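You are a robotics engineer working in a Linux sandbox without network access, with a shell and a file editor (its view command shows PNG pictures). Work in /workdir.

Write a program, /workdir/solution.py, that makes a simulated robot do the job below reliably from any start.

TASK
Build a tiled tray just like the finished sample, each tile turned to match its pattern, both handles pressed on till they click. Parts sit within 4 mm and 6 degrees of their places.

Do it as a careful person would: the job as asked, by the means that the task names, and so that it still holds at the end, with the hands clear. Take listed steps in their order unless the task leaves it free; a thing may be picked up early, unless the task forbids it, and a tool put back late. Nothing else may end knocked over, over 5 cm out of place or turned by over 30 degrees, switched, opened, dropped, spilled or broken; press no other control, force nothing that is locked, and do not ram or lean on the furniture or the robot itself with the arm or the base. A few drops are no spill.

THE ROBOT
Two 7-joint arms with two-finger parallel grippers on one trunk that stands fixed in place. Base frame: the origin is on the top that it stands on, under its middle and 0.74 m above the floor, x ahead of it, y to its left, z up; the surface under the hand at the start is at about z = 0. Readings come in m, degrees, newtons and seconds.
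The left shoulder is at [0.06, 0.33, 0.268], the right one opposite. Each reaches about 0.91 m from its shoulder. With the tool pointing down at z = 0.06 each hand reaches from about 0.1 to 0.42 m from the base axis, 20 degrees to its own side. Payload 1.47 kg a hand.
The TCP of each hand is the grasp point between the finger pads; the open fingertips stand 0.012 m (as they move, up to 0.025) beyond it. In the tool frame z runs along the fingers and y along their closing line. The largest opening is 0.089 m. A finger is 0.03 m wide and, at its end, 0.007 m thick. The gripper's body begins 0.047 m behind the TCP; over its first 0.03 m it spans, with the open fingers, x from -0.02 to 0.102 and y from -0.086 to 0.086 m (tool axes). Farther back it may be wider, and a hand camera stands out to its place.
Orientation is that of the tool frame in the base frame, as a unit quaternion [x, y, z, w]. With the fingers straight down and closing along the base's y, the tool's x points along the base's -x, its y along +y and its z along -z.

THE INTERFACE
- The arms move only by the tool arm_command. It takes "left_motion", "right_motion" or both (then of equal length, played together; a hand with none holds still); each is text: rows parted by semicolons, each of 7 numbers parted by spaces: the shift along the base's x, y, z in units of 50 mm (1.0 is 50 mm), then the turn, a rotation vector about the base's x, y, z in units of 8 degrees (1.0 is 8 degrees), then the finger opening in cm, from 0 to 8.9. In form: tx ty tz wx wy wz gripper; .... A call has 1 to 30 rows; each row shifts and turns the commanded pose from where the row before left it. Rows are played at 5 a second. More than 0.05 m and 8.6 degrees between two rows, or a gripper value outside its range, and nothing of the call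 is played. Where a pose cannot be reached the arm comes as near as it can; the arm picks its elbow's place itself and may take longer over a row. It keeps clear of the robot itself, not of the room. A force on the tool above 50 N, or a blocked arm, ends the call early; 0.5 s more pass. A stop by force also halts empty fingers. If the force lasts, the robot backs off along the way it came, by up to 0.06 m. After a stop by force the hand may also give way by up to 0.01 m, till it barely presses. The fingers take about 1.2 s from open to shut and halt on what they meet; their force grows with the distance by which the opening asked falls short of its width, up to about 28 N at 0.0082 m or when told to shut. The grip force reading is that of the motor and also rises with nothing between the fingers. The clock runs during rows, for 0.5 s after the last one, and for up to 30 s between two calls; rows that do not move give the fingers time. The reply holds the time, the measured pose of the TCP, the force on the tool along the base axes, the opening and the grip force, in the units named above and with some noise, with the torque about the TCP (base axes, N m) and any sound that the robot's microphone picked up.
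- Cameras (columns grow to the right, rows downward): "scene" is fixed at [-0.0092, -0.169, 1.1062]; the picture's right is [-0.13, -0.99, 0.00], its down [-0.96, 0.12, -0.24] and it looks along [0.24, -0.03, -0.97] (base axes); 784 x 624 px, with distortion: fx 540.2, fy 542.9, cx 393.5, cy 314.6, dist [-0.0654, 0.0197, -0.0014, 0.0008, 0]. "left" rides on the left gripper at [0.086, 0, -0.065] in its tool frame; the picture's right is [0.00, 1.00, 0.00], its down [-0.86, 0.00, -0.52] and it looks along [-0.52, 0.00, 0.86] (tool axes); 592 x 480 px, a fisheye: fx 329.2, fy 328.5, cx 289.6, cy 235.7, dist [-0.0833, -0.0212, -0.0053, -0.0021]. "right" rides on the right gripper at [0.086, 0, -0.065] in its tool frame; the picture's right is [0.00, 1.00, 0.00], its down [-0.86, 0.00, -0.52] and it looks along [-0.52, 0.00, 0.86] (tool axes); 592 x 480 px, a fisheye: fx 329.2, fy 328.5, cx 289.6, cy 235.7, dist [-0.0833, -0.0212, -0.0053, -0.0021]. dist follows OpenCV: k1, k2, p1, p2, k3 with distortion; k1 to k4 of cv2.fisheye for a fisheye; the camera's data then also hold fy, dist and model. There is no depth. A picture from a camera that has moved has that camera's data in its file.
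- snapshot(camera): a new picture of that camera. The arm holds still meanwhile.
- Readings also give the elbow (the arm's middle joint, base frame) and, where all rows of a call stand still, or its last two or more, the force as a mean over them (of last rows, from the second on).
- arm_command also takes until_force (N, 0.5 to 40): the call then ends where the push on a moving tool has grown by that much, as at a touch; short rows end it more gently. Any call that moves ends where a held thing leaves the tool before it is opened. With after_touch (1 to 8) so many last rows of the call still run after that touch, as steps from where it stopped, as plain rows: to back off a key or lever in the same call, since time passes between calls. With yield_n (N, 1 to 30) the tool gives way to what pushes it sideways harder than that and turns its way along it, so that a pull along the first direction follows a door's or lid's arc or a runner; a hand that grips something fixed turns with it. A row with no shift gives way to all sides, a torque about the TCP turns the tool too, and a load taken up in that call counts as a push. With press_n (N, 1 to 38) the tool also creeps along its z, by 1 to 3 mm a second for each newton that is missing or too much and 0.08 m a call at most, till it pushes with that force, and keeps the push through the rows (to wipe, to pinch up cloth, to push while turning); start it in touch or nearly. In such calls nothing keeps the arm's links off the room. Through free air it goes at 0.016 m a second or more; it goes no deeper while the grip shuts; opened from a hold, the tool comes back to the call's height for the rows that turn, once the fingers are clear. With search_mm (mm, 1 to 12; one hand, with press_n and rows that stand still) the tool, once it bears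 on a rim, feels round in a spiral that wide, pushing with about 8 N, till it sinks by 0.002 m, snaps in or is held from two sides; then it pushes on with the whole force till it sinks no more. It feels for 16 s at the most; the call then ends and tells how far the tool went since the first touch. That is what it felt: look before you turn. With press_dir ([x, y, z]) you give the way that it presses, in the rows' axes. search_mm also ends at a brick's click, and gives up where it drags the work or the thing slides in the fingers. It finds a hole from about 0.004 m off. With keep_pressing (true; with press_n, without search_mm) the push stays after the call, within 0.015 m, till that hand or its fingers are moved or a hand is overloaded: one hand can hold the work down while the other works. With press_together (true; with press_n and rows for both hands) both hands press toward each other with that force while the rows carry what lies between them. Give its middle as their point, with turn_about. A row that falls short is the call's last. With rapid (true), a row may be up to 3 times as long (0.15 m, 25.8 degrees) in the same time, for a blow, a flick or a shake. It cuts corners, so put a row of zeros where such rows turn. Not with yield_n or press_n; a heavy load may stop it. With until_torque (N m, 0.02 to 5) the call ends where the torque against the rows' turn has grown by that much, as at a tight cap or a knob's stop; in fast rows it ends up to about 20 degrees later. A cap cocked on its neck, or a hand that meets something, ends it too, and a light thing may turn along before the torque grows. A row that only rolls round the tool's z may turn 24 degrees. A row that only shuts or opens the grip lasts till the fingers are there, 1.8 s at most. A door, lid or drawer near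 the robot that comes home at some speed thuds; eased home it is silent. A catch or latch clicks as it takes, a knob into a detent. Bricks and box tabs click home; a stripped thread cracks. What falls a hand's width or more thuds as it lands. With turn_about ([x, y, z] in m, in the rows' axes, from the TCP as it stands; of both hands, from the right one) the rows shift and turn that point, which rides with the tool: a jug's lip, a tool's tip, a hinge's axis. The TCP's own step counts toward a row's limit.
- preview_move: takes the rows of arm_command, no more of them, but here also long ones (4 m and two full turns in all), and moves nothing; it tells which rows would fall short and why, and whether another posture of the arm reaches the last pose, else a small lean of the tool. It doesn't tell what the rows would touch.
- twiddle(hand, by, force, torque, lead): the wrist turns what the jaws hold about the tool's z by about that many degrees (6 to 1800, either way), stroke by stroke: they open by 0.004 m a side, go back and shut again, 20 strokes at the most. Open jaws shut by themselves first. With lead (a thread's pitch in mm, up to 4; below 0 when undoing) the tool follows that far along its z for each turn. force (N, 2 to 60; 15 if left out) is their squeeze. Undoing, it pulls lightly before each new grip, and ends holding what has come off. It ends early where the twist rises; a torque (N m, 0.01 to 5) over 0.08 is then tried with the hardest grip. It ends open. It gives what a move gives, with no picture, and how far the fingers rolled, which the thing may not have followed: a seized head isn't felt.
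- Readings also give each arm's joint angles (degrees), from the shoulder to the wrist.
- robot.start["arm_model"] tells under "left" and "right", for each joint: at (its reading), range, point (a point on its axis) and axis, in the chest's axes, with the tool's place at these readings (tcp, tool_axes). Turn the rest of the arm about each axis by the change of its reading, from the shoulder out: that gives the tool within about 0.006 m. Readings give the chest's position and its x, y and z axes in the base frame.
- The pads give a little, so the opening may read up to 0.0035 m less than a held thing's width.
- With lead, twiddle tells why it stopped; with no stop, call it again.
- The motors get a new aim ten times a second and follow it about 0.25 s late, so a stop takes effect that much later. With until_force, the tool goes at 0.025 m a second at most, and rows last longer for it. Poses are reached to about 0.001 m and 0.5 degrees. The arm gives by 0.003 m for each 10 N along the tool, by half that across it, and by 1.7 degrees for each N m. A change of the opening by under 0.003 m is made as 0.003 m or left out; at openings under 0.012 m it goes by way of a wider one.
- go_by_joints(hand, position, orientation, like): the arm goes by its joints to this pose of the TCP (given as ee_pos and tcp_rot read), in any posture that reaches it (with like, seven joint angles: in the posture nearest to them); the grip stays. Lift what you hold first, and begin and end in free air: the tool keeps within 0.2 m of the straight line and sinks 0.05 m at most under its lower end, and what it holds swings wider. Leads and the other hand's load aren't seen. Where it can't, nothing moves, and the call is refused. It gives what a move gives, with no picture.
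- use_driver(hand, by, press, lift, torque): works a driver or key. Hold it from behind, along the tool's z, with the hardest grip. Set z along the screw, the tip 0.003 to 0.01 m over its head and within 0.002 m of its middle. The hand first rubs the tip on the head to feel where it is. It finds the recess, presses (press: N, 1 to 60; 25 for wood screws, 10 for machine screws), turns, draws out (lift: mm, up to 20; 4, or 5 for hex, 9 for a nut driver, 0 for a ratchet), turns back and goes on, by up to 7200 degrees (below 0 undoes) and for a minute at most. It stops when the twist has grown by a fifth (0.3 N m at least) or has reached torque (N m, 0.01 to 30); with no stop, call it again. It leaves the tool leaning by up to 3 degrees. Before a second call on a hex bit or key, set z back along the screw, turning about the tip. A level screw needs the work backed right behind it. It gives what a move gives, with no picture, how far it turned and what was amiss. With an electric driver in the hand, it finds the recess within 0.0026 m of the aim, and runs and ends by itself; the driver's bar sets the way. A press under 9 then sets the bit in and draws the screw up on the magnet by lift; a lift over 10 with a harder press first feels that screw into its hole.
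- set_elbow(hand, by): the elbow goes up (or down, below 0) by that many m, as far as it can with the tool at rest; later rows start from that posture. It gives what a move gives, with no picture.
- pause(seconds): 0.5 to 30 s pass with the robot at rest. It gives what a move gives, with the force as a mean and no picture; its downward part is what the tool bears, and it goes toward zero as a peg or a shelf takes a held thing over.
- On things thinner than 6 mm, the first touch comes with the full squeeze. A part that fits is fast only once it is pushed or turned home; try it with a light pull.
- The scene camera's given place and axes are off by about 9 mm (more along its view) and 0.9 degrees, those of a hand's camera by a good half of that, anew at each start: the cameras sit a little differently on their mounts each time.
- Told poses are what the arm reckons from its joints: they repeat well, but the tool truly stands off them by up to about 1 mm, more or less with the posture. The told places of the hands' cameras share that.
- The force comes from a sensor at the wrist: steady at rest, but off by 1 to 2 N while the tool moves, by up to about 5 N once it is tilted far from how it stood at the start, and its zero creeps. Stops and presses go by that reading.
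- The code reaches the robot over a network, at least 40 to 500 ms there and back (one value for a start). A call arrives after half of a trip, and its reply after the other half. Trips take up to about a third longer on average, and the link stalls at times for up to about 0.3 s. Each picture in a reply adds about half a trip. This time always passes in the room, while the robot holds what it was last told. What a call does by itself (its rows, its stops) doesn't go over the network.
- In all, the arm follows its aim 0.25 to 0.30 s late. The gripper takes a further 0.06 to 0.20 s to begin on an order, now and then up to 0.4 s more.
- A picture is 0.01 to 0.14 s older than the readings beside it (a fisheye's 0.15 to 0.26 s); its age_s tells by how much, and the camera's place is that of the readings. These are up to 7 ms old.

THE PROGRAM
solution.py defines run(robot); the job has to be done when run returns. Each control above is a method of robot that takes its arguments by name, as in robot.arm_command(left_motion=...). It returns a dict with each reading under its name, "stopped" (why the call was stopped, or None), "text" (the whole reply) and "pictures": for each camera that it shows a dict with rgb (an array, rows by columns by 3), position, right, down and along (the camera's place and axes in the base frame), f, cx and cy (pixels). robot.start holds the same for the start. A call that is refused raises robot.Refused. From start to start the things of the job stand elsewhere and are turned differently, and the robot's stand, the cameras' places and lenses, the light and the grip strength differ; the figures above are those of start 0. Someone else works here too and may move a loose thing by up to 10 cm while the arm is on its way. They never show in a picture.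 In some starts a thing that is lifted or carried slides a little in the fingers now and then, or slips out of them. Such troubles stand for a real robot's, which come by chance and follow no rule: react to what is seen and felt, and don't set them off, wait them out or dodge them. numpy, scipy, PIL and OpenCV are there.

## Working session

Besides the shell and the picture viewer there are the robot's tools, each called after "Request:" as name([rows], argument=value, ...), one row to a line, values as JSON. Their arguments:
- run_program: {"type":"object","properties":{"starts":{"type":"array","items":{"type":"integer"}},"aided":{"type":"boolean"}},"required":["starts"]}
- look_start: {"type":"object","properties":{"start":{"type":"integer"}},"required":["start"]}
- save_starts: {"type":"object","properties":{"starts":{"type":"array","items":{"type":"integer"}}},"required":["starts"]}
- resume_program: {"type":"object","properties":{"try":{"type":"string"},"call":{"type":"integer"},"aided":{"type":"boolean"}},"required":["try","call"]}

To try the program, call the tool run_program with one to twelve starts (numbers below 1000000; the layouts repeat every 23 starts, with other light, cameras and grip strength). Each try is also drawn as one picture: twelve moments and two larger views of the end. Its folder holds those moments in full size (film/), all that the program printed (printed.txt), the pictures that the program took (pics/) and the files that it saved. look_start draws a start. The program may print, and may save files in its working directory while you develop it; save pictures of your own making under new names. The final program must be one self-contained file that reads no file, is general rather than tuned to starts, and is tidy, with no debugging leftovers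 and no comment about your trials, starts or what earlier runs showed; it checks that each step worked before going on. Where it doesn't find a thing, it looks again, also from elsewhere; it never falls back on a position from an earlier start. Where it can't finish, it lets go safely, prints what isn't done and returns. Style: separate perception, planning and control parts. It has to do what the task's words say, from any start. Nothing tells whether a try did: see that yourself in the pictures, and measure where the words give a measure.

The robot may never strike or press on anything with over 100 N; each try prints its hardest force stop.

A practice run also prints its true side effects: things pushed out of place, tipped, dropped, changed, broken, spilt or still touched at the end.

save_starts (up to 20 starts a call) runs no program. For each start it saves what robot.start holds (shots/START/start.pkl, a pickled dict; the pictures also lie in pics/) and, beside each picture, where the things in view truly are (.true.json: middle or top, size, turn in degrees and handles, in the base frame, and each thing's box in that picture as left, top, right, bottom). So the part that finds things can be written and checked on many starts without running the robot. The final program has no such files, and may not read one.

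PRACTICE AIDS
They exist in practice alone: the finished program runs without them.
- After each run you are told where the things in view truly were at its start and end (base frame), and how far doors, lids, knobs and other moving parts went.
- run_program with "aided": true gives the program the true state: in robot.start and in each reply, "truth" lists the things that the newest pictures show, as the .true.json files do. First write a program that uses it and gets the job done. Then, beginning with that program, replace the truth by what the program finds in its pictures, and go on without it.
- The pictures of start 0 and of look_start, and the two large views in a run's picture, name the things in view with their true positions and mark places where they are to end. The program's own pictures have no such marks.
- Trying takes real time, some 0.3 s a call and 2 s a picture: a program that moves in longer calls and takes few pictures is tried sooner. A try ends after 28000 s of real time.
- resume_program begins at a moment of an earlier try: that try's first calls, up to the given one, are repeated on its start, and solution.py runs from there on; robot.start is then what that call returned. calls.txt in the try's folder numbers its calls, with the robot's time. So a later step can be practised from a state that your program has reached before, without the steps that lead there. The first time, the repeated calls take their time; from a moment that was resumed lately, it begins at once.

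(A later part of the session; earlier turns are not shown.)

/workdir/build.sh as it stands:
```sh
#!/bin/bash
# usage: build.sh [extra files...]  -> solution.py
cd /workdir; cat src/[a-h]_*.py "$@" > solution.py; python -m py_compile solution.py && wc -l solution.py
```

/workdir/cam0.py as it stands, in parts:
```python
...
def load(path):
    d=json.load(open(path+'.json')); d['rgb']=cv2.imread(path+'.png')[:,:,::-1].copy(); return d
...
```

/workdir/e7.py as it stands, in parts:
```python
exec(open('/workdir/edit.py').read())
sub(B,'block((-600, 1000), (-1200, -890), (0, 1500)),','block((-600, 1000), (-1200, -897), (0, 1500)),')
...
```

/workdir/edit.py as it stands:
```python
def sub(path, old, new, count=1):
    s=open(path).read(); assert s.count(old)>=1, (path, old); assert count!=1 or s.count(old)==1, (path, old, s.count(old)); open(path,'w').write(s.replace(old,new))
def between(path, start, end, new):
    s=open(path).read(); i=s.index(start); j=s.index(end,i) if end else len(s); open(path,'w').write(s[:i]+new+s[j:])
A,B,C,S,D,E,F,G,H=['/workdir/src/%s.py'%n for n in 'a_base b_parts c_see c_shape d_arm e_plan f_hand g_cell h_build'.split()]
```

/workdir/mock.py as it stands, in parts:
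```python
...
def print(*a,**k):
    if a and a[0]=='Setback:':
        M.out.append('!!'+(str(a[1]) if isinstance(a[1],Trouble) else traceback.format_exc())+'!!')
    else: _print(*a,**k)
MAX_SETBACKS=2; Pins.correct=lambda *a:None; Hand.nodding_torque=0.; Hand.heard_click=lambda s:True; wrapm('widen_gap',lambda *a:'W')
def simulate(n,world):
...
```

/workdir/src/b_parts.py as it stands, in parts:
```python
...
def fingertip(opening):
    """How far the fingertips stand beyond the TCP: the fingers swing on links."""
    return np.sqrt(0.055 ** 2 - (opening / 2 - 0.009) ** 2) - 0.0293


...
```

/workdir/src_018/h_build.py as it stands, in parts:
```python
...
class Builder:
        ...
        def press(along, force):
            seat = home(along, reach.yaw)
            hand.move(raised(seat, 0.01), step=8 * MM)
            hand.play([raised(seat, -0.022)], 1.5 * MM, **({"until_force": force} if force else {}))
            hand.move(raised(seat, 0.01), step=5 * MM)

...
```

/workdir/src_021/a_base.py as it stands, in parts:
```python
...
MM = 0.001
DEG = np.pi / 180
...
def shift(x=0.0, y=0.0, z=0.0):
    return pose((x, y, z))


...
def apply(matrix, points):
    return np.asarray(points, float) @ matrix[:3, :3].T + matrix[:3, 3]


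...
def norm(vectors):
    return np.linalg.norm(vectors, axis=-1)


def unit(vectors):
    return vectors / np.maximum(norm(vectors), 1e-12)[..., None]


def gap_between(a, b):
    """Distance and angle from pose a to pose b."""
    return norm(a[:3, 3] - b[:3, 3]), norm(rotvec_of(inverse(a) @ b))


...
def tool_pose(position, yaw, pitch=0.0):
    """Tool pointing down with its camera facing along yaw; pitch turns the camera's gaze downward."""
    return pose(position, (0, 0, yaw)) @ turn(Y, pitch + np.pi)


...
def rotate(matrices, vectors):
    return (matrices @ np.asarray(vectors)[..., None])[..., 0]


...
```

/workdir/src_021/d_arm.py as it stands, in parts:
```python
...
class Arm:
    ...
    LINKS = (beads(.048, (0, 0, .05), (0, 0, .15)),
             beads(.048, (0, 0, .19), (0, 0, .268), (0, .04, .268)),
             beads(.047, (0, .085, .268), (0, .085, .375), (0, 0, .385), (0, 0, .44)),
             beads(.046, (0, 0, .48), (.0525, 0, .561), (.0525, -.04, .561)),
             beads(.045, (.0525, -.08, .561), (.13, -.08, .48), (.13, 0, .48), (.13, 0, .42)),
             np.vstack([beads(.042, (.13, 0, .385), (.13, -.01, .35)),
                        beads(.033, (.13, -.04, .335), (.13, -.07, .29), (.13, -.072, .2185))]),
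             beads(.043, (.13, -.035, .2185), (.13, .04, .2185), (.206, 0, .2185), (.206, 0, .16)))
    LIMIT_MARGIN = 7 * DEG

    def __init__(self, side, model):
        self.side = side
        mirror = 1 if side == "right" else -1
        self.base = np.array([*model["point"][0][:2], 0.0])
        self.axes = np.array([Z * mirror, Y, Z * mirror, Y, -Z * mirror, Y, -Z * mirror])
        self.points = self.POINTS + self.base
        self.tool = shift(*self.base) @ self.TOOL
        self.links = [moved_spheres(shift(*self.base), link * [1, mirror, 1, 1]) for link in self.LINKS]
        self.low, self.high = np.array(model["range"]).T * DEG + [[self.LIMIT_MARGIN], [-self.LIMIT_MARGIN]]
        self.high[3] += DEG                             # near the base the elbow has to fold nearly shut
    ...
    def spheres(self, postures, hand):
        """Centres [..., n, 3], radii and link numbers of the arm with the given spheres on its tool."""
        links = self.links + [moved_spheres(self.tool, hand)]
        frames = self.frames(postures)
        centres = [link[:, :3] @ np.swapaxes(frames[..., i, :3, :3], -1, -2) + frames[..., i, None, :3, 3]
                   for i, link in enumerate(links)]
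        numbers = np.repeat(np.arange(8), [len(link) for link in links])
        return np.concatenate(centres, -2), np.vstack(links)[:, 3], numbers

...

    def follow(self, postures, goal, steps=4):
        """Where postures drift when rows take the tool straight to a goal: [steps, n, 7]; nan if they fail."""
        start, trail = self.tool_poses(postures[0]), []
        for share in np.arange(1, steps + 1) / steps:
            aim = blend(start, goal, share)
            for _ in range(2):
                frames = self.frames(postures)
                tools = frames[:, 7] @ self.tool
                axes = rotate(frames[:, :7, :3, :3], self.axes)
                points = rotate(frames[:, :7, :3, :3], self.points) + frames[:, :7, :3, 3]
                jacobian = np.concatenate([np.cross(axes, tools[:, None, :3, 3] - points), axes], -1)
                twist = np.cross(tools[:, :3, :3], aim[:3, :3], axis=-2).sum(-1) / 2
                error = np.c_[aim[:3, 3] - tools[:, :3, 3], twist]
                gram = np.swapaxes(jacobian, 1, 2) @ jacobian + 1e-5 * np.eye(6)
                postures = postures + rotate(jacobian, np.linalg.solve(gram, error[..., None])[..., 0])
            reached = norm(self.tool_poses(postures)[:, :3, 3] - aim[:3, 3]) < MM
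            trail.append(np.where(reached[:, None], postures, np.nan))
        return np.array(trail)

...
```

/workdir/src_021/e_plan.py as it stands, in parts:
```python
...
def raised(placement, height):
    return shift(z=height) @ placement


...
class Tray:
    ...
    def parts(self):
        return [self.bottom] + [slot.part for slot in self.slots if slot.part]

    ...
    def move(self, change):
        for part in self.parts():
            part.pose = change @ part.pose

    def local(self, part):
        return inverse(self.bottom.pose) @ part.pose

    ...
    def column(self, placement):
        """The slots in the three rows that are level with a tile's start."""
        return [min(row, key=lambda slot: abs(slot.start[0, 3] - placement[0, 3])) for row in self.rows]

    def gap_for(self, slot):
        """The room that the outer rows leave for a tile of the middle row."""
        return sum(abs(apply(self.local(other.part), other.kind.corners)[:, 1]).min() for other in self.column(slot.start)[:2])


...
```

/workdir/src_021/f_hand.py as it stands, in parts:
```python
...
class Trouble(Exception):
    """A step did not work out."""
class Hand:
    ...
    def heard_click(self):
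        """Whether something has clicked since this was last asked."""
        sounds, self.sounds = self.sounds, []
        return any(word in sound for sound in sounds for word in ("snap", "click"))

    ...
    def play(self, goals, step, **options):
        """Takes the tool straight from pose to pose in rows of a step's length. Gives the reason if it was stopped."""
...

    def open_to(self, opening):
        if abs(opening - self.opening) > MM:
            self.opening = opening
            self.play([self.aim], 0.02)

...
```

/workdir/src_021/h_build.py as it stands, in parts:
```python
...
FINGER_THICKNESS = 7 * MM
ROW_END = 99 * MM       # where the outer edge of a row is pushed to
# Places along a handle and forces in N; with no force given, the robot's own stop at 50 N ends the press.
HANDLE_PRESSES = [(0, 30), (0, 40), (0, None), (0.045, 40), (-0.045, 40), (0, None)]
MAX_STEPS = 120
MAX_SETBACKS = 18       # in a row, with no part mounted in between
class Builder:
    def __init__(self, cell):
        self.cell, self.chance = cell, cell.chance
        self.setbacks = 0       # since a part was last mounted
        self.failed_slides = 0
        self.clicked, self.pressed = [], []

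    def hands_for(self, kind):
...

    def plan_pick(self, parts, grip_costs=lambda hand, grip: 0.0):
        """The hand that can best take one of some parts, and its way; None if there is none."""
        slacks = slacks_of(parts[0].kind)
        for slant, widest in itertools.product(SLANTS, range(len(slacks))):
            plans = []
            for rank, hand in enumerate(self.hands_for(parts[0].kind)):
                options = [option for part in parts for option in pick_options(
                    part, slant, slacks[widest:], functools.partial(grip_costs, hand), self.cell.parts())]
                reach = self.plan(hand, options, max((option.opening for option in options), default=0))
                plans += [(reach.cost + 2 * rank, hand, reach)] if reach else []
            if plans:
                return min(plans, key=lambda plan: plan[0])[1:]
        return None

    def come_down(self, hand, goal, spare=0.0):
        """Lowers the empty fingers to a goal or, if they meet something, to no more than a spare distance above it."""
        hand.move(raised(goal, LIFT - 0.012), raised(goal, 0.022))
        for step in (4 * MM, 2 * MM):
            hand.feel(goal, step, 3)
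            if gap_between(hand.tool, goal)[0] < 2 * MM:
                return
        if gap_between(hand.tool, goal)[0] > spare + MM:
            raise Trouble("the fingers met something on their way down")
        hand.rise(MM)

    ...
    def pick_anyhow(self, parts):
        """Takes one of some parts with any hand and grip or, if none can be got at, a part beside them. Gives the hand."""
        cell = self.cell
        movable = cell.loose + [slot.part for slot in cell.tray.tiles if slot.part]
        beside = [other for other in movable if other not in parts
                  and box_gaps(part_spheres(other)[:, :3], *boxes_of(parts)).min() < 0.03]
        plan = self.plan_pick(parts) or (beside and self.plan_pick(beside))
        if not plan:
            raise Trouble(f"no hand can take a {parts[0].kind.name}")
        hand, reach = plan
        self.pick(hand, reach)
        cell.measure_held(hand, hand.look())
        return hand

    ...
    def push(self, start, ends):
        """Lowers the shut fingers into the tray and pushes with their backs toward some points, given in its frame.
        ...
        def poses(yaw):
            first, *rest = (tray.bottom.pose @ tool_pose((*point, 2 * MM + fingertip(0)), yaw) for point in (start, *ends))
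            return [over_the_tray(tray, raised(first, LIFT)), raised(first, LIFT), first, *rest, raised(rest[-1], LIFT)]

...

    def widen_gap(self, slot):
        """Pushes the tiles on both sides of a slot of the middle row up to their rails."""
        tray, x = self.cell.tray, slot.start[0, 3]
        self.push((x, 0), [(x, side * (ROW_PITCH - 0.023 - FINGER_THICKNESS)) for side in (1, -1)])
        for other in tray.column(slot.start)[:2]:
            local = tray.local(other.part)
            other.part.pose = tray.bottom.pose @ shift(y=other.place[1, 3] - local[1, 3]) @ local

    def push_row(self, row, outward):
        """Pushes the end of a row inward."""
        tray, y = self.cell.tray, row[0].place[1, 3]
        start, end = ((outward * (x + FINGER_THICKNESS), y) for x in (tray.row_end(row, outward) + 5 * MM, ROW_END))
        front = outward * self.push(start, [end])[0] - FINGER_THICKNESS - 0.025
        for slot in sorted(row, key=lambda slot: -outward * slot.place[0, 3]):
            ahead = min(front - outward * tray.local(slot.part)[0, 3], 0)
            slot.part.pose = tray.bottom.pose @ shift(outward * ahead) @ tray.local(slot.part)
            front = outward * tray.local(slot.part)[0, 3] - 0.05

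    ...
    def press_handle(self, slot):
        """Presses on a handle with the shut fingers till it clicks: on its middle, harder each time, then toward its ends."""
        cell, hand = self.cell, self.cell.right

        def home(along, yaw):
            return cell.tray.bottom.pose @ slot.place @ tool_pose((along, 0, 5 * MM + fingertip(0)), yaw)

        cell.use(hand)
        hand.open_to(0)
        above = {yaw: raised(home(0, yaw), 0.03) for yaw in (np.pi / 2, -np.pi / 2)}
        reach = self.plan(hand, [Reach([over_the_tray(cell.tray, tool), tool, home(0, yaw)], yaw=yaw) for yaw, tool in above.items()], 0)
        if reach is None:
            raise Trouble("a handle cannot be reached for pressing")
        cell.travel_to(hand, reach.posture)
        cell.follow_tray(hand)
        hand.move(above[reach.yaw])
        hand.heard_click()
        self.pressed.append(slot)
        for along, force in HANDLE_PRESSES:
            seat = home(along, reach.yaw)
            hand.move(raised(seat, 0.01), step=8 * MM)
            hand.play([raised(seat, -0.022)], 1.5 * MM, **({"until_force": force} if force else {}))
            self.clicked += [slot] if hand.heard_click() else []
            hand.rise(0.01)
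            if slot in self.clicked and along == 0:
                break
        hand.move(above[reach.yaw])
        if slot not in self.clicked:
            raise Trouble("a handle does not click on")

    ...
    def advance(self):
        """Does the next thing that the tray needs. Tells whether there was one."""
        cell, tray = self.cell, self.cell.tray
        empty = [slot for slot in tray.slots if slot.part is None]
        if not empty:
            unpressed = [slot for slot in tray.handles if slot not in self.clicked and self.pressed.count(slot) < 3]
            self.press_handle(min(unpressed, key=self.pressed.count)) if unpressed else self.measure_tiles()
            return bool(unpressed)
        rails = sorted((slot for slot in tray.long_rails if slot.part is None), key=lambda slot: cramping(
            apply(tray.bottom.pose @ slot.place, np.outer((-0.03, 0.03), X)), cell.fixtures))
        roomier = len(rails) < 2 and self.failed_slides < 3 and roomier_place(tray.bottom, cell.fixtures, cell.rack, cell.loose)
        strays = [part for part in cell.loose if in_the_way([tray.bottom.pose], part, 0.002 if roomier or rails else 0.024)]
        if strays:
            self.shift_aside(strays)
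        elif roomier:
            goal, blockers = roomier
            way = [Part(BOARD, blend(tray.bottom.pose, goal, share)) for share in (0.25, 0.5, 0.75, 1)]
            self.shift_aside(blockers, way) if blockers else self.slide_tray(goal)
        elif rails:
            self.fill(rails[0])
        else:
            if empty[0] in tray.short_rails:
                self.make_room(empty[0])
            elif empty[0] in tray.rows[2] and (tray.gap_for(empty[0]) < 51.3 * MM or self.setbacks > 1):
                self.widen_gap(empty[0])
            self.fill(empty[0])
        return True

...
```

```bash
cd /workdir; cat ld.py; sed -n 1028,1075p runs/021_start62/trace.txt | cut -c1-200; cat > t92.py <<'E'
exec(open('/workdir/ld.py').read())
import glob
st=pickle.load(open('shots/0/start.pkl','rb'))
print(st['arm_model']['left']['range'])
rows=[]
for d in sorted(glob.glob('runs/0[12]*')):
    try: log=pickle.load(open(d+'/log.pkl','rb'))
    except Exception: continue
    for i,(n,kw,r) in enumerate(log):
        if isinstance(r,str) or n!='arm_command': continue
        for h in ('left','right'):
            if h+'_motion' in kw and r[h+'_joint angles'][3]>175.5: rows.append((d[5:],i,h,np.round(r[h+'_joint angles'],1),np.round(np.array(r[h+'_ee_pos'])*1000)))
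for r in rows[-90:]: print(*r)
E
python t92.py
```

```text
import glob,os
os.environ.setdefault('OMP_NUM_THREADS','1'); os.environ.setdefault('OPENBLAS_NUM_THREADS','1')
for f in sorted(glob.glob('/workdir/src/[a-h]_*.py')): exec(compile(open(f).read(),f,'exec'))
import pickle,time,json,sys
np.set_printoptions(precision=2,suppress=True,linewidth=180)
def load_pic(path):
    p=json.load(open(path[:-4]+'.json')); p['rgb']=cv2.imread(path)[...,::-1].copy(); return p
def pic_view(path,cam,opening=.0888):
    p=load_pic(path); axes=Rotation.from_matrix(np.array([p['right'],p['down'],p['along']]).T).as_matrix()
    pos=np.array(p['position'])-axes@NOMINAL_MOUNT[:3,:3].T@NOMINAL_MOUNT[:3,3]
    return View(p,cam,pos,opening)
def truth(s):
    th={}
    for c in ('scene','left','right'):
        for t in json.load(open(f'/workdir/shots/{s%23}/pics/000_{c}.true.json'))['things']: th[(t['name'],tuple(t['centre']))]=t
    return list(th.values())
def overlay(view,parts,scale=2,col=(0,255,0)):
    im=cv2.resize(np.ascontiguousarray(view.picture['rgb'][...,::-1]),None,fx=scale,fy=scale,interpolation=cv2.INTER_CUBIC)
    for part in parts:
        eye=apply(inverse(part.pose),view.eye)
        for so in part.kind.solids:
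            for a,b in so.outline(eye)[0]:
                n=int(norm(a-b)/.003)+2; P=view.project(apply(part.pose,np.linspace(a,b,n)))
                for u,v in (P+.5)*scale-.5:
                    if 0<=u<im.shape[1]-1 and 0<=v<im.shape[0]-1: im[int(round(v)),int(round(u))]=col
    return im
import re
def run5_views(s,cam):
    fs=sorted(glob.glob(f'/workdir/runs/005_start{s}/pics/*_right.png'))[1:]
    lines=open(f'/workdir/runs/005_start{s}/printed.txt').read().split('\n')
    ps=[np.array(re.search(r'p\[(.*?)\]',lines[i-1]).group(1).split(),float)/1000 for i,l in enumerate(lines) if 'snap' in l and ' r p[' in lines[i-1]]
    assert len(ps)==len(fs)==16
    return [View(load_pic(f),cam,p,w) for f,p,w in zip(fs,ps,[.0888]*12+[.062,.03,.016,0])]
def survey_data(s):
    cams=pickle.load(open('/workdir/cams.pkl','rb')); cam=Camera(); cam.mount,cam.white,ry=cams[s]
    vs=run5_views(s,cam); return vs[6:12],ry,vs[12:]
def run4_views():
    cam=survey_data(0)[0][0].camera; last=None; vs=[]
    for e in pickle.load(open('/workdir/runs/004_start0/log.pkl','rb')):
        for r in e:
            if not isinstance(r,dict): continue
            if 'right_ee_pos' in r: last=r
            p=r if 'rgb' in r else (r.get('pictures') or {}).get('right')
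            if p and last: vs.append(View(p,cam,last['right_ee_pos'],last['right_gripper_width']))
    return vs
def show(part): return '%-11s %s yaw %7.2f tilt %5.1f'%(part.kind.name,part.pose[:3,3]*1000,yaw_of(part.pose)/DEG,tilt_of(part.pose)/DEG)
def sheet(name,ims,cols=3):
    ims=list(ims)
    while len(ims)%cols: ims.append(ims[0]*0)
    cv2.imwrite('/workdir/view/'+name,np.vstack([np.hstack(ims[i:i+cols]) for i in range(0,len(ims),cols)]),[1,93])
import re
def run_views(d):
    """call number -> view, with the calibrated camera"""
    log=pickle.load(open(d+'/log.pkl','rb')); cams={'left':Camera(),'right':Camera()}; vs={}; last=None
    tr=open(d+'/trace.txt').read(); files=[f for f in sorted(glob.glob(d+'/pics/*.png'),key=lambda f:int(os.path.basename(f).split('_')[0])) if '/000_' not in f]
    for m in re.finditer(r'snap \d+\n\s+calibrate <calibrate True \[(.*?)\] \[(.*?)\]',tr):
        n=int(re.findall(r'#(\d+) snap',tr[:m.start()+8])[-1]); side=log[n][1]['camera']
        cams[side].mount=NOMINAL_MOUNT@pose(*(np.array(g.split(),float)/1000 for g in m.groups()))
    for i,(name,kw,r) in enumerate(log):
        if isinstance(r,str): continue
        if 'right_ee_pos' in r: last=r
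        if name=='snapshot':
            c=kw['camera']; vs[i]=View(load_pic(files.pop(0)),cams[c],last[c+'_ee_pos'],last[c+'_gripper_width'])
    for c in cams.values():
        mine=[v for v in vs.values() if v.camera is c][:7]
        if mine: c.white=bench_colour(mine)
    return vs
KINDS={k.name:k for k in (UPTURNED,*TILES,*RAILS,HANDLE,BOARD,RACK,FIXTURES,PEDESTALS)}
def unpk(l): return [Part(KINDS[n],p) for n,p in l]
_RC={}
def load_run(name):
    if name not in _RC:
        d='/workdir/runs/'+name; vs=run_views(d); fits,cams=pickle.load(open(d+'/fits.pkl','rb'))
        log=pickle.load(open(d+'/log.pkl','rb'))
        for i,v in vs.items(): v.camera.mount,v.camera.white=cams[log[i][1]['camera']]
        _RC[name]=vs,fits
    return _RC[name]
class _R: pass
def cell_at(name,call,what):
    """a Cell, a hand and the views as they were at a recorded fit"""
    vs,fits=load_run(name); f=[f for n,c,f in fits if n==what and c==call][0]
    r=_R(); r.start=pickle.load(open('/workdir/shots/0/start.pkl','rb')); c=Cell(r); sc=unpk(f['scenery'])
    c.fixtures=[p for p in sc if p.kind is FIXTURES]; c.rack=[p for p in sc if p.kind is RACK][0]; c.area=BENCH_TOP+(0,c.rack.pose[1,3])
    n=0
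    if f['tray']:
        tp=unpk(f['tray']); c.tray=Tray(tp[0]); n=len(tp)
        for p in tp[1:]: min((s for s in c.tray.slots if s.kind is p.kind),key=lambda s:norm(s.start[:3,3]-c.tray.local(p)[:3,3])).part=p
    c.loose=sc[3+n:]; h=c.right
    if f.get('held'): h.held=unpk(f['held'])[0]; h.held_width=f.get('width',0)
    return c,h,[vs[i] for i in f['views']]
def show_hits(view,parts,others,doubt=None,scale=1.3):
    im=cv2.resize(np.ascontiguousarray(view.picture['rgb'][...,::-1]),None,fx=scale,fy=scale,interpolation=cv2.INTER_CUBIC)
    doubt=doubt or flat_doubt(2,1); others=[o for o in others if o not in parts]
    pr=Profiles([view],parts,others,doubt,doubt.frame_for(parts[0]),3,.0007)
    P=np.vstack([outline_points(view,p,parts,others)[0] for p in parts]); hits=pr.steps[:,abs(pr.offsets)<=1].max(1); lev=pr.leverage().max(1)
    for (u,v),h,w in zip((view.project(P)+.5)*scale-.5,hits,pr.weights): cv2.circle(im,(int(u),int(v)),1+int(w>.5),(int(255*(1-h)),int(255*h),int(255*(1-h))),-1)
    cv2.putText(im,str((hits@pr.leverage()).round(2)),(5,20),0,.6,(0,255,255),2)
    return im
PICK left border tile [207.64 333.59  16.02] y-4.55 t0.1 cost 5.2 tilt 14 roll 0 along 0 open 62
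   #594 t1198 go_ r p[ 289.5 -523.6  300.3] q[-40 -35   0 136   0  79   0] F[-0.4, -0.2, -0.5] w0.0/20 offlike 0  
   #595 t1199 arm l p[162.6 611.6 300.3] q[-69 -36  -1 137   0  79  90] F[-1.3, 0.5, 0.2] w61.9/0   
   #596 t1202 go_ l p[213.3 332.7  85.9] q[ 40 -58 -49 174 -39  75  28] F[-1.4, 0.5, 0.0] w61.9/0 offlike 3  
   #597 snap 154
       fit_loose <pick m0.97 border tile [208.45 332.17  17.13] y-4.41 t0.0 moved [ 0.81 -1.42  1.1 ]
   #598 t1204 arm l p[213.8 331.5  54.3] q[ 41 -50 -55 176 -44  65  28] F[-1.3, 0.6, 0.1] w61.9/0   
   #599 t1206 arm l p[213.9 331.4  31.7] q[ 44 -44 -61 176 -48  58  29] F[-1.5, 0.6, 0.1] w61.9/0 {'until_force': 3}  
       feel <come_down [-0.18 -0.33 -0.55] [ 0.23  0.12 -0.12]
   #600 t1207 arm l p[213.9 331.4  31.8] q[ 44 -44 -61 176 -48  58  29] F[-1.6, 0.4, 0.8] w49.9/26   
   #601 t1209 arm l p[214.1 331.8  87.8] q[ 41 -59 -48 173 -39  75  28] F[-1.2, 0.6, -0.5] w49.9/25   
   #602 snap 155
       fit_part <measure_held m0.93 moved [-0.3   0.    0.41] [-0.18 -0.12  0.07]
       fit_part <measure_held m0.93 moved [ 0.04 -0.    0.08] [-0.14  0.01  0.07]
SET_DOWN 
   #603 t1213 go_ l p[620.2 240.3  81. ] q[  7  30  -3 102  20  52  72] F[-1.3, 0.8, -0.3] w49.9/26 offlike 0  
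   #604 t1214 arm l p[620.4 240.3  52.2] q[  7  33  -2 103  21  48  71] F[-1.2, 0.7, -0.1] w49.9/25   
   #605 t1216 arm l p[620.7 240.5  26.2] q[  7  36  -2 103  22  45  70] F[-1.2, 0.8, 0.4] w49.9/26 {'until_force': 5}  
       feel <set_down [-0.25  0.35  0.67] [-0.04 -0.01  0.2 ]
   #606 t1218 arm l p[620.7 240.5  26.1] q[  7  36  -2 103  22  45  70] F[-1.3, 0.7, 0.1] w58.1/0   
   #607 t1219 arm l p[619.7 241.   81.1] q[  7  30  -3 102  20  51  72] F[-1.4, 0.7, 0.1] w58.1/0   
       gap_for <advance 52.4
WIDEN_GAP 
   #608 t1223 go_ l p[163.5 611.7 300.2] q[-69 -35   0 136   0  79  91] F[-1.2, 0.8, 0.2] w58.1/0 offlike 1  
   #609 t1226 go_ r p[212.9 -48.   90. ] q[ 52 -14  10 158   4  37  66] F[-0.5, -0.3, -0.4] w0.0/20 offlike 2  
   #610 snap 156
       fit_outlines <fit_tray m1.00 moved [-0.1  -0.2   0.63] -0.03
   #611 t1227 arm r p[212.8 -48.4  58. ] q[ 51  -8  11 159   3  30  66] F[-0.4, -0.1, -0.7] w0.0/20   
   #612 t1229 arm r p[212.8 -48.1  35.7] q[ 51  -4  11 159   2  24  68] F[-0.3, -0.1, -0.4] w0.0/20 {'until_force': 3}  
       feel <come_down [ 0.09 -0.05  0.08] [-0.21 -0.01 -0.16]
   #613 t1232 arm r p[210.7 -68.5  35.6] q[ 50  -7  10 163   3  24  65] F[-0.9, 1.4, -0.7] w0.0/21 {'until_force': 5}  
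       feel <push [ 0.59  0.59 -0.03] [ 0.02 -0.02 -0.16]
   #614 t1235 arm r p[214.4 -27.2  35.3] q[ 51   0  12 156   0  25  70] F[-0.5, -1.3, -0.7] w0.0/20 {'until_force': 5}  
       feel <push [-0.92 -0.19 -0.32] [-0.21 -0.01 -0.16]
   #615 t1237 arm r p[213.5 -33.5  90.4] q[ 51 -12  12 155   4  37  67] F[-0.5, -0.1, -0.6] w0.0/20   
FILL border tile [75.75  0.  ] cpu 262
PICK left border tile [619.77 235.09  11.55] y80.55 t0.0 cost 3.1 tilt 0 roll 0 along 0 open 62
   #616 t1240 go_ r p[ 288.8 -523.   300.8] q[-40 -35   0 136   0  79   0] F[-0.5, -0.1, -0.6] w0.0/20 offlike 0  
   #617 t1241 arm l p[163.3 611.7 300.2] q[-69 -35   0 136   0  79  91] F[-1.3, 0.6, -0.1] w61.9/0   
   #618 t1247 go_ l p[620.4 234.8  82.2] q[ -15   32   28  103  -19   50 -167] F[-1.2, 0.9, 0.2] w61.9/0 offlike 1  
   #619 snap 157
       fit_loose <pick m0.98 border tile [619.24 235.12   9.37] y80.53 t0.1 moved [-0.52  0.03 -2.17]
   #620 t1249 arm l p[619.9 235.6  46.5] q[ -14   35   26  104  -21   46 -166] F[-1.4, 0.7, 0.2] w61.9/0   
   #621 t1250 arm l p[619.3 234.6  25.6] q[ -13   38   25  104  -22   43 -165] F[-1.3, 0.5, 0.0] w61.9/0 {'until_force': 3}  
       feel <come_down [ 0.04 -0.51  0.41] [ 0.08 -0.18  0.29]
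   #622 t1252 arm l p[619.3 234.8  25.7] q[ -13   38   25  104  -22   43 -165] F[-1.6, 0.5, 0.8] w49.9/24   
   #623 t1254 arm l p[619.1 234.6  80.2] q[ -15   32   28  103  -19   50 -167] F[-1.3, 0.6, -0.4] w49.9/25   
MOUNT 
[[-175.0, 175.0], [-116.0, 118.0], [-175.0, 175.0], [-3.0, 181.0], [-175.0, 175.0], [-95.0, 178.0], [-175.0, 175.0]]
021_start62 82 right [ 50.6 -31.8 -26.1 176.7 -24.1  34.7  69.8] [ 249. -209.   54.]
021_start62 83 right [ 50.8 -23.7 -27.1 177.4 -24.8  26.   69.8] [ 249. -209.   32.]
021_start62 84 right [ 50.7 -23.7 -27.  177.4 -24.6  26.   70. ] [ 249. -209.   32.]
021_start62 282 left [ 82.2 -39.8 -45.1 176.4 -42.5  42.3 -95.9] [197. 161.  56.]
021_start62 283 left [ 83.2 -31.  -48.2 177.1 -45.1  33.  -95. ] [196. 162.  33.]
021_start62 284 left [ 83.3 -31.1 -48.3 177.  -45.1  33.  -95.5] [196. 161.  33.]
021_start62 298 left [ 18.1 -32.3 -28.1 176.4 -26.   35.5 106.9] [285. 336.  55.]
021_start62 299 left [ 18.5 -24.4 -29.2 177.  -26.7  27.  106.9] [286. 336.  34.]
021_start62 300 left [ 18.5 -24.4 -29.2 177.  -26.7  27.1 106.9] [286. 336.  34.]
021_start62 314 left [ 55.3 -41.1 -42.1 175.7 -26.8  54.7  39.1] [206. 248.  58.]
021_start62 315 left [ 56.8 -33.7 -45.1 176.8 -27.6  46.2  38.1] [206. 248.  35.]
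021_start62 316 left [ 56.7 -33.8 -45.  176.8 -27.7  46.2  38.2] [206. 248.  35.]
021_start62 363 left [ 16.3 -96.8 -88.4 177.  -65.   92.9 -79.1] [208. 340.  58.]
021_start62 364 left [ 15.3 -94.5 -93.7 177.4 -70.2  90.7 -80.8] [208. 341.  42.]
021_start62 365 left [ 15.3 -94.5 -93.7 177.3 -70.1  90.7 -80.8] [208. 341.  42.]
021_start62 366 left [ 15.3 -94.5 -93.7 177.3 -70.2  90.7 -80.8] [208. 341.  42.]
021_start62 395 left [ 16.3 -97.1 -88.4 176.9 -65.   93.1 -79.1] [209. 341.  58.]
021_start62 396 left [ 15.3 -94.7 -93.8 177.4 -70.3  90.8 -80.6] [209. 340.  42.]
021_start62 397 left [ 15.3 -94.7 -93.8 177.4 -70.3  90.8 -80.6] [209. 340.  42.]
021_start62 398 left [ 15.3 -94.7 -93.8 177.4 -70.3  90.8 -80.6] [209. 340.  42.]
021_start62 435 left [ 16.2 -97.  -88.3 176.9 -64.8  93.1 -79.3] [208. 341.  58.]
021_start62 436 left [ 15.4 -94.7 -93.5 177.3 -69.9  90.9 -80.7] [209. 341.  42.]
021_start62 437 left [ 15.4 -94.7 -93.5 177.3 -69.9  90.9 -80.7] [209. 341.  42.]
021_start62 438 left [ 15.4 -94.7 -93.5 177.3 -69.9  90.9 -80.7] [209. 341.  42.]
021_start62 476 left [ 16.4 -97.  -88.3 176.8 -64.8  93.1 -78.9] [209. 341.  58.]
021_start62 477 left [ 15.4 -94.6 -93.7 177.3 -70.1  90.8 -80.5] [209. 341.  42.]
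021_start62 478 left [ 15.4 -94.6 -93.7 177.3 -70.1  90.8 -80.5] [209. 341.  42.]
021_start62 479 left [ 15.4 -94.6 -93.7 177.3 -70.1  90.8 -80.5] [209. 341.  42.]
021_start62 517 left [ 16.4 -97.1 -88.3 176.9 -64.9  93.2 -78.9] [209. 341.  58.]
021_start62 518 left [ 15.4 -94.8 -93.8 177.3 -70.2  90.9 -80.4] [209. 341.  42.]
021_start62 519 left [ 15.4 -94.8 -93.7 177.3 -70.2  90.9 -80.4] [209. 341.  42.]
021_start62 520 left [ 15.4 -94.8 -93.8 177.3 -70.2  90.9 -80.5] [209. 341.  42.]
021_start62 558 left [ 16.6 -97.  -88.4 176.8 -64.9  93.1 -78.9] [208. 341.  58.]
021_start62 559 left [ 15.7 -94.7 -93.6 177.2 -70.   90.9 -80.3] [209. 341.  42.]
021_start62 560 left [ 15.7 -94.7 -93.5 177.2 -70.   90.9 -80.3] [209. 341.  42.]
021_start62 561 left [ 15.7 -94.7 -93.5 177.2 -70.   90.9 -80.3] [209. 341.  42.]
021_start62 599 left [ 43.8 -43.7 -60.8 176.3 -48.3  57.6  28.9] [214. 331.  32.]
021_start62 600 left [ 43.7 -43.7 -60.8 176.3 -48.3  57.6  29. ] [214. 331.  32.]
021_start64 75 right [ 11.1 -26.9 -23.7 176.6 -42.2  38.  -47.9] [ 263. -388.   39.]
021_start64 76 right [ 11.  -27.  -23.7 176.7 -42.5  37.9 -48.1] [ 263. -387.   39.]
021_start64 83 right [ 11.4 -34.3 -22.1 176.1 -38.1  45.5 -50.6] [ 263. -388.   61.]
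021_start64 84 right [ 10.  -27.1 -22.7 176.7 -41.8  37.8 -48.2] [ 263. -389.   40.]
021_start64 85 right [ 10.  -27.  -22.7 176.7 -41.9  37.8 -48.2] [ 263. -389.   39.]
021_start64 86 right [  5.4 -25.6 -27.3 176.  -49.1  34.2 -58.8] [ 269. -418.   39.]
021_start64 87 right [  5.3 -25.6 -27.4 176.1 -49.3  34.1 -59.2] [ 269. -418.   39.]
021_start64 296 right [ 52.5 -19.9   2.2 175.6   2.   24.4 -48.1] [ 199. -138.   34.]
021_start66 273 right [  71.5  -31.9  -29.1  176.   -26.1   35.7 -102.7] [ 202. -154.   56.]
021_start66 274 right [  72.2  -23.9  -30.5  176.6  -26.8   27.1 -102.5] [ 202. -153.   33.]
021_start66 275 right [  72.2  -24.   -30.5  176.6  -26.8   27.2 -102.5] [ 202. -153.   33.]
021_start66 321 right [ 77.  -35.4 -45.9 176.4 -47.3  51.2 -11.1] [ 207. -233.   36.]
021_start66 322 right [ 76.9 -35.4 -45.9 176.5 -47.3  51.2 -11.1] [ 207. -233.   36.]
021_start66 422 right [-44.2 -37.3 -37.5 176.4 -34.7  40.3  17.5] [ 134. -537.   59.]
021_start66 423 right [-43.5 -29.1 -39.8 177.  -36.4  31.5  17.9] [ 134. -537.   37.]
021_start66 424 right [-43.6 -29.1 -39.8 177.1 -36.5  31.4  17.9] [ 134. -537.   37.]
021_start67 257 left [-22.9 -24.4  -5.4 175.9 -15.2  41.3 -20.9] [211. 431.  35.]
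021_start67 258 left [-22.9 -24.5  -5.4 176.  -15.2  41.3 -21. ] [211. 431.  36.]
021_start67 272 left [ 17.5 -32.7 -31.6 176.1 -28.7  36.2  16.8] [285. 348.  55.]
021_start67 273 left [ 18.1 -24.8 -32.9 176.7 -29.5  27.7  17.2] [285. 347.  34.]
021_start67 274 left [ 18.1 -24.7 -32.9 176.6 -29.5  27.6  17.1] [286. 348.  34.]
021_start67 288 left [ 38.5 -59.4 -58.8 176.2 -49.6  73.5  27.9] [205. 348.  58.]
021_start67 289 left [ 40.7 -53.4 -65.5 176.9 -55.2  66.7  29.1] [206. 348.  35.]
021_start67 290 left [ 40.6 -53.5 -65.4 176.9 -55.2  66.7  29.1] [206. 348.  36.]
021_start67 333 left [ 88.7 -69.6 -64.  176.3 -63.1  85.3  -1.4] [200. 255.  57.]
021_start67 334 left [ 89.7 -64.9 -70.8 177.  -69.5  80.    0. ] [200. 256.  35.]
021_start67 335 left [ 89.7 -65.  -70.8 177.  -69.4  80.   -0.1] [200. 256.  35.]
021_start68 85 right [-67.5 -27.6  -3.5 176.   -2.8  31.7   0.7] [ 140. -548.   54.]
021_start68 86 right [-67.3 -20.3  -3.8 176.5  -2.9  23.8   0.7] [ 140. -548.   32.]
021_start68 87 right [-67.3 -20.4  -3.8 176.5  -2.9  23.8   0.7] [ 140. -548.   32.]
021_start68 103 right [ 12.7 -42.3 -37.7 175.7 -33.   45.3  99.8] [ 274. -380.   73.]
021_start68 106 right [ 12.5 -40.2 -38.4 175.9 -33.6  43.2  99.2] [ 274. -382.   67.]
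021_start68 107 right [ 12.4 -40.5 -38.3 175.8 -33.5  43.5  99.2] [ 274. -382.   68.]
021_start68 108 right [ 12.3 -38.9 -36.1 176.4 -34.9  41.9 102.1] [ 274. -381.   64.]
021_start68 109 right [ 12.3 -38.9 -36.1 176.4 -34.9  41.9 102.1] [ 274. -381.   64.]
021_start68 110 right [ 12.4 -30.7 -37.9 177.2 -36.7  33.  102.6] [ 274. -381.   41.]
021_start68 111 right [ 12.4 -30.7 -37.9 177.2 -36.7  33.  102.6] [ 274. -381.   41.]
021_start88 277 left [ 75.5 -35.  -36.  176.3 -33.4  38.   69.5] [202. 158.  56.]
021_start88 278 left [ 76.1 -26.2 -37.6 177.  -34.5  28.6  69.9] [201. 158.  33.]
021_start88 279 left [ 76.1 -26.2 -37.6 177.  -34.6  28.6  69.9] [201. 158.  33.]
021_start88 293 left [ 20.4 -33.  -30.6 176.3 -28.   36.3 -72. ] [285. 334.  56.]
021_start88 294 left [ 21.  -24.7 -32.2 176.8 -29.   27.6 -71.8] [285. 334.  33.]
021_start88 295 left [ 20.9 -24.7 -32.2 176.8 -29.1  27.5 -71.8] [285. 334.  33.]
021_start88 310 left [  59.1  -34.6  -48.4  176.5  -30.1   47.  -140.3] [205. 248.  35.]
021_start88 311 left [  59.   -34.7  -48.4  176.5  -30.2   47.1 -140.3] [205. 248.  35.]
021_start88 355 left [ 17.5 -83.6 -82.7 176.3 -58.2  82.8 -88. ] [207. 347.  58.]
021_start88 356 left [ 18.3 -80.8 -90.1 176.5 -65.3  79.4 -88.4] [207. 347.  36.]
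021_start88 357 left [ 18.3 -80.8 -90.  176.6 -65.3  79.4 -88.4] [207. 347.  36.]
021_start88 399 right [ -1.7 -22.1  -2.4 176.6  -2.7  25.3   0.7] [ 292. -344.   37.]
021_start88 400 right [ -1.7 -22.2  -2.4 176.6  -2.7  25.3   0.7] [ 292. -344.   37.]
021_start88 453 right [ 11.5 -21.7   0.5 176.1  -0.1  25.3  12.4] [ 290. -282.   38.]
021_start88 454 right [ 11.4 -21.7   0.7 176.2  -0.2  25.1  12.6] [ 290. -282.   38.]
```

```bash
cd /workdir; cat > e9.py <<'E'
exec(open('/workdir/edit.py').read())
# --- arm compliance
sub(D,'''    LIMIT_MARGIN = 7 * DEG
''','''    LIMIT_MARGIN = 7 * DEG
    JOINT_GIVE = np.array([0.93] * 4 + [4.24] * 3) / 1000   # radians for each N m
    TOOL_GIVE = np.array([0.11, 0.11, 0.27]) * MM           # for each newton, with the tool pointing down
''')
sub(D,'''    def follow(self, postures, goal, steps=4):''','''    def jacobians(self, postures):
        """The tool's poses, and how it shifts and turns with each joint: [..., 7, 6]."""
        frames = self.frames(postures)
        tools = frames[..., 7, :, :] @ self.tool
        axes = rotate(frames[..., :7, :3, :3], self.axes)
        points = rotate(frames[..., :7, :3, :3], self.points) + frames[..., :7, :3, 3]
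        return tools, np.concatenate([np.cross(axes, tools[..., None, :3, 3] - points), axes], -1)

    def give(self, posture, force):
        """How far the fingertips yield to a force."""
        levers = self.jacobians(posture)[1][:, :3]
        return (self.JOINT_GIVE * (levers @ force)) @ levers + self.TOOL_GIVE * force

    def follow(self, postures, goal, steps=4):''')
between(D,'''                frames = self.frames(postures)
                tools = frames[:, 7] @ self.tool''','''                twist = np.cross(tools''','''                tools, jacobian = self.jacobians(postures)
''')
sub(F,'''    def open_to(self, opening):''','''    def press_down(self, touch, force):
        """Presses straight down on a thing that the tool touches at a pose, and lifts off again.

        The arm yields outward as well as upward, so its aim sinks on a slant. With no force given, the robot's own stop at
        50 N ends the press.
        """
        give, clear = self.arm.give(self.posture, 60 * Z), raised(touch, 3 * MM)
        self.move(clear, step=8 * MM)
        self.play([touch, shift(*-give) @ touch], norm(give) / 24, **({"until_force": force} if force else {}))
        self.play([touch, raised(touch, 0.01)], 8 * MM)

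    def open_to(self, opening):''')
sub(H,'''# Places along a handle and forces in N; with no force given, the robot's own stop at 50 N ends the press.
HANDLE_PRESSES = [(0, 30), (0, 40), (0, None), (0.045, 40), (-0.045, 40), (0, None)]
''','''HANDLE_PRESSES = [(0, 30), (0, 40), (0, None), (0.045, 40), (-0.045, 40), (0, None)]    # place along the bar, force in N
''')
sub(H,'''        def home(along, yaw):
            return cell.tray.bottom.pose @ slot.place @ tool_pose((along, 0, 5 * MM + fingertip(0)), yaw)
''','''        def touch(along, yaw):
            return cell.tray.bottom.pose @ slot.place @ tool_pose((along, 0, 6.5 * MM + fingertip(0)), yaw)
''')
sub(H,'''raised(home(0, yaw), 0.03)''','''raised(touch(0, yaw), 0.03)''')
sub(H,'''tool, home(0, yaw)], yaw=yaw)''','''tool, touch(0, yaw)], yaw=yaw)''')
between(H,'''            seat = home(along, reach.yaw)''','''            if slot in self.clicked and along == 0:''','''            hand.move(raised(touch(along, reach.yaw), 0.01), step=8 * MM)
            hand.press_down(touch(along, reach.yaw), force)
            self.clicked += [slot] if hand.heard_click() else []
''')
# --- crowded slots
sub(E,'''    def gap_for(self, slot):''','''    def crowding(self, slot):
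        """The tiles of its row that leave no room for the fingers at a slot's start."""
        row = next(row for row in self.rows if slot in row)
        return [other for other in row if other.part
                and abs(apply(self.local(other.part), other.kind.corners)[:, 0] - slot.start[0, 3]).min() < 36 * MM]

    def gap_for(self, slot):''')
between(H,'''    def widen_gap(self, slot):''','''    def push_row(self''','''    def push_apart(self, slot, neighbours):
        """Pushes tiles on one side or on opposite sides of an empty slot back to their starts."""
        tray, ways = self.cell.tray, [unit((other.start - slot.start)[:3, 3]) for other in neighbours]
        ends = [other.start[:3, 3] - (0.023 + FINGER_THICKNESS) * way for other, way in zip(neighbours, ways)]
        self.push(slot.start[:2, 3], [end[:2] for end in ends])
        for other, way in zip(neighbours, ways):
            off = (tray.local(other.part) - other.start)[:3, 3]
            other.part.pose = tray.bottom.pose @ shift(*off - (off @ way) * way) @ other.start

    def widen_gap(self, slot):
        """Makes room for a tile along its row and, in the middle row, across it."""
        tray = self.cell.tray
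        if tray.crowding(slot):
            self.push_apart(slot, tray.crowding(slot))
        if slot in tray.rows[2] and (tray.gap_for(slot) < 51.3 * MM or self.setbacks > 1):
            self.push_apart(slot, tray.column(slot.start)[:2])

''')
sub(H,'''            elif empty[0] in tray.rows[2] and (tray.gap_for(empty[0]) < 51.3 * MM or self.setbacks > 1):
''','''            elif empty[0] in tray.tiles:
''')
# --- stalls
sub(H,'''        self.clicked, self.pressed = [], []
''','''        self.stalls = []        # hands and the poses that they did not get down to
        self.clicked, self.pressed = [], []
''')
sub(H,'''                    part, slant, slacks[widest:], functools.partial(grip_costs, hand), self.cell.parts())]
''','''                    part, slant, slacks[widest:], functools.partial(grip_costs, hand), self.cell.parts())
                    if not self.has_stalled(hand, option.poses[1])]
''')
sub(H,'''    def plan_pick(self''','''    def has_stalled(self, hand, goal):
        return any(np.less(gap_between(goal, failed), (6 * MM, 6 * DEG)).all() for whose, failed in self.stalls if whose is hand)

    def plan_pick(self''')
sub(H,'''            raise Trouble("the fingers met something on their way down")''','''            self.stalls.append((hand, goal))
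            raise Trouble("the fingers do not get all the way down")''')
sub(H,'''        if not plan:
            raise Trouble(f"no hand can take''','''        if not plan:
            self.stalls = []
            raise Trouble(f"no hand can take''')
E
python e9.py; sed -i "s/'widen_gap', /'push_apart', /" dev.py; ./build.sh dev.py; cat mock.py | head -120
```

```text
2548 solution.py
"""kinematic stand-in: perception is an oracle.  mock.py STARTS"""
exec(open('/workdir/ld.py').read())
import traceback
WORLDS=pickle.load(open('/workdir/worlds.pkl','rb')); VERB=os.environ.get('V')
def note(*a): pass
class Mock:
    class Refused(Exception): pass
    def __init__(s,n):
        s.start=pickle.load(open(f'/workdir/shots/{n}/start.pkl','rb')); s.n=0; s.out=[]; s.high=0
        s.arm={h:Arm(h,s.start['arm_model'][h]) for h in ('left','right')}; s.q={h:np.array(s.start[h+'_joint angles'])*DEG for h in s.arm}
    def reply(s,h,opening=None):
        s.n+=1; T=s.arm[h].tool_poses(s.q[h]); hand=getattr(s.cell,h)
        r={h+'_ee_pos':T[:3,3],h+'_tcp_rot':Rotation.from_matrix(T[:3,:3]).as_quat(),h+'_joint angles':s.q[h]/DEG,'text':'','stopped':None}
        if hand.held and T[2,3]>s.high: s.high=T[2,3]
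        if opening is not None: r[h+'_gripper_width']=hand.held_width if hand.held else .016 if abs(opening-.006)<1e-6 else opening
        return r
    def go_by_joints(s,hand,position,like,orientation): s.q[hand]=np.array(like)*DEG; return s.reply(hand)
    def arm_command(s,**kw):
        h='left' if 'left_motion' in kw else 'right'; arm=s.arm[h]; T=getattr(s.cell,h).aim.copy()
        for row in kw[h+'_motion'].split(';'):
            r=np.array(row.split(),float); p=T[:3,3]+r[:3]*.05; T=pose(rotvec=r[3:6]*8*DEG)@T; T[:3,3]=p
            q=arm.follow(s.q[h][None],T,2)[-1,0]
            if not np.isfinite(q).all() or not arm.within_range(q,4*DEG): s.out.append('RANGE %s %s from %s in %s'%((q/DEG).round(),T[:3,3].round(3),(s.q[h]/DEG).round(),[sys._getframe(i).f_code.co_name for i in (2,3,4)])); break
            s.q[h]=q
        r=s.reply(h,r[6]/100)
        if sys._getframe(2).f_code.co_name=='touch_pins': r['stopped']='touch'
        return r
class V:
    def __init__(s,hand): s.tool=hand.tool
Hand.look=lambda s:V(s)
fit_loose=lambda v,p,o:(Part(p.kind,p.pose),1.); fit_part=lambda v,p,d,o:(Part(p.kind,p.pose),1.); fit_outlines=lambda *a:(np.eye(4),1.)
bench_colour=lambda v:np.ones(3)
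def calibrate(cam,views,c): M.out.append("cal%d"%len(views)); return True
def find_rack(s):
    ps=unpk(s.world); ry=ps[0].pose[1,3]; s.fixtures,s.rack,s.area=[Part(FIXTURES,shift(y=ry))],ps[0],BENCH_TOP+(0,ry); s.loose=[p for p in ps if p.kind in TILES]
def take_stock(s,v,e):
    if s.tray is None:
        ps=unpk(s.world); s.tray=Tray(ps[1]); s.loose=ps[2:]
    if len(v)<8: M.out.append('views%d'%len(v))
    return []
Cell.find_rack,Cell.take_stock=find_rack,take_stock
def wrapm(name,f):
    g=getattr(Builder,name)
    def w(s,*a):
        t=f(s,*a); M.out.append(t)
        if VERB: print(t,flush=True)
        return g(s,*a)
    setattr(Builder,name,w)
wrapm('pick',lambda s,h,r:(r.part.kind.name[0].upper() if h.side=='left' else r.part.kind.name[0])+('/%d'%round(tool_tilt(r.poses[0])/DEG) if tool_tilt(r.poses[0])>2*DEG else ''))
wrapm('set_down',lambda *a:'v'); wrapm('slide_tray',lambda s,g:'SLIDE%s'%((g-s.cell.tray.bottom.pose)[:2,3]*100).round()); wrapm('push_row',lambda *a:'>'); wrapm('press_handle',lambda *a:'P')
wrapm('pass_on',lambda *a:'<>')
_print=print
def print(*a,**k):
    if a and a[0]=='Setback:':
        M.out.append('!!'+(str(a[1]) if isinstance(a[1],Trouble) else traceback.format_exc())+'!!')
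    else: _print(*a,**k)
MAX_SETBACKS=2; Pins.correct=lambda *a:None; Hand.nodding_torque=0.; Hand.heard_click=lambda s:True; wrapm('widen_gap',lambda *a:'W')
def simulate(n,world):
    global M
    M=Mock(n); c=M.cell=Cell(M); c.world=world; t=time.time(); b=Builder(c); b.build()
    print('%2d'%n,'ry %.2f'%c.rack.pose[1,3],' '.join(M.out),'| calls',M.n,'high %.2f'%M.high,'%.0fs'%(time.time()-t),flush=True)
    return c
if __name__=='__main__':
    for n in map(int,sys.argv[1:]): simulate(n,WORLDS[n])
```

```bash
cd /workdir; sed -i "s/wrapm('widen_gap',lambda \*a:'W')/wrapm('push_apart',lambda *a:'W')/" mock.py; (timeout 560 python mock.py 0 1 2 3 4 5 6 7 8 9 10 11 > o1.txt 2>&1 &); timeout 560 python mock.py 12 13 14 15 16 17 18 19 20 21 22 > o2.txt 2>&1; sleep 15; cat o1.txt o2.txt | cut -c1-330
```

```text
 0 ry -0.05 cal7 l SLIDE[-2. -4.] l/14 s v c b b c c b b c b f f b > > > s > > > s h h <> <> P P | calls 431 high 0.26 35s
 1 ry 0.25 cal7 l SLIDE[-6.  3.] l C cal7 B B C C B B C B/14 F F B/14 v B > > > s > > > s h/3 <> <> h/3 <> <> P P | calls 440 high 0.29 41s
 2 ry 0.24 cal7 l SLIDE[-5.  0.] l C cal7 B B C C B B C B/14 F F B/14 v B > > > s > > > s h h/3 <> <> P P | calls 426 high 0.32 34s
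 3 ry 0.25 cal7 l SLIDE[5. 2.] l C cal7 B B C C B B C B/14 F F B/14 v B > > > s > > > s h h/4 <> <> P P | calls 424 high 0.23 34s
 4 ry 0.31 cal7 l SLIDE[-1.  0.] l C cal7 B B C C B B/14 C B/14 F F B/14 > > > s > > > s h h/20 <> <> P P | calls 414 high 0.29 33s
 5 ry 0.05 cal7 l SLIDE[-2.  3.] l c v c b b c/3 c b b c b f f b > > > s > > > s h/3 <> <> h/3 <> <> P P | calls 432 high 0.32 35s
 6 ry -0.05 cal7 l SLIDE[ 9. -9.] l c b b c c b b c b f f b > > > s > > > s h h <> <> P P | calls 415 high 0.37 30s
 7 ry 0.35 cal7 l SLIDE[ 3. -2.] l C cal7 B B C C B B/14 C B/14 F F B/24 > > > s > > > s h <> <> h <> <> P P | calls 429 high 0.23 34s
 8 ry 0.25 cal7 l SLIDE[-2.  0.] l/14 C cal7 B B C C B B C B/14 F F B/14 > > > s > > > s h <> <> h <> <> P P | calls 434 high 0.16 36s
 9 ry 0.25 cal7 l SLIDE[-1.  0.] l F cal7 v C B B C C B B C B/14 F F B/14 v B > > > s > > > s h h <> <> P P | calls 442 high 0.23 32s
10 ry -0.15 cal7 l SLIDE[-8. -5.] l c b b c c b b c b f f b/14 > > > s > > > s h h <> <> P P | calls 411 high 0.29 26s
12 ry 0.26 cal7 l SLIDE[0. 0.] l C cal7 B B C C B B C B/14 F F B/14 v B > > > s > > > s h/3 <> <> h/27 <> <> P P | calls 441 high 0.22 41s
13 ry 0.05 cal7 l SLIDE[4. 1.] l c b b c c b b c b f f b > > > s > > > s h <> <> h <> <> P P | calls 424 high 0.29 37s
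14 ry 0.05 cal7 l SLIDE[ 2. -3.] l/17 c b b c c b b c b f f b > > > s > > > s h <> <> h <> <> P P | calls 418 high 0.29 35s
15 ry 0.25 cal7 l SLIDE[1. 0.] l C cal7 B B C C B B C B/14 F F B/14 v B > > > s > > > s h h <> <> P P | calls 427 high 0.23 33s
16 ry 0.25 cal7 l SLIDE[-2. -4.] l C cal7 B B C C B B C B/14 F F B/14 > > > s > > > s h <> <> h RANGE [nan nan nan nan nan nan nan] [ 0.37 -0.56  0.08] from [ 40.   8. -75. 145.  14.  34. -52.] in ['rise', 'pick', 'w'] <> <> P P | calls 428 high 0.16 35s
17 ry 0.05 cal7 l SLIDE[ 3. -5.] SLIDE[ 2. -1.] l c b b c c b b c b f f b > > > s > > > s h <> <> h <> <> P P | calls 435 high 0.29 36s
18 ry -0.06 cal7 l l v SLIDE[  7. -12.] SLIDE[ 1. -4.] l c b b c c b b c b f f b > > > s > > > s h <> <> h <> <> P P | calls 455 high 0.26 35s
19 ry 0.25 cal7 l SLIDE[2. 4.] l C cal7 B B C C RANGE [nan nan nan nan nan nan nan] [0.46 0.34 0.09] from [ 76.   8. -76. 144.  13.  35.  78.] in ['rise', 'pick', 'w'] B B C B/14 F F B/14 > > > s > > > s h <> <> h <> <> P P | calls 428 high 0.23 34s
20 ry -0.16 cal7 l l v SLIDE[ -8. -10.] l c b b c c b b c b f f b/14 > > > s > > > s h h P P | calls 402 high 0.14 23s
21 ry 0.35 cal7 l SLIDE[ 3. -9.] l s v C cal7 B B C C B B/14 C B/14 F F B/24 > > > s > > > s h h <> <> P P | calls 427 high 0.18 32s
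22 ry -0.06 cal7 l SLIDE[ 5. -9.] l c b b c c b b c b f f b > > > s > > > s h h <> <> P P | calls 416 high 0.26 27s
```

```bash
cd /workdir; tail -1 o1.txt | cut -c1-250; ./build.sh dev.py
```

```text
11 ry 0.35 cal7 l SLIDE[-7.  2.] l C cal7 B B C C B B/14 C B/14 F F B/14 > > > s > > > s h/3 <> <> h/3 <> <> P P | calls 428 high 0.23 31s
2548 solution.py
```

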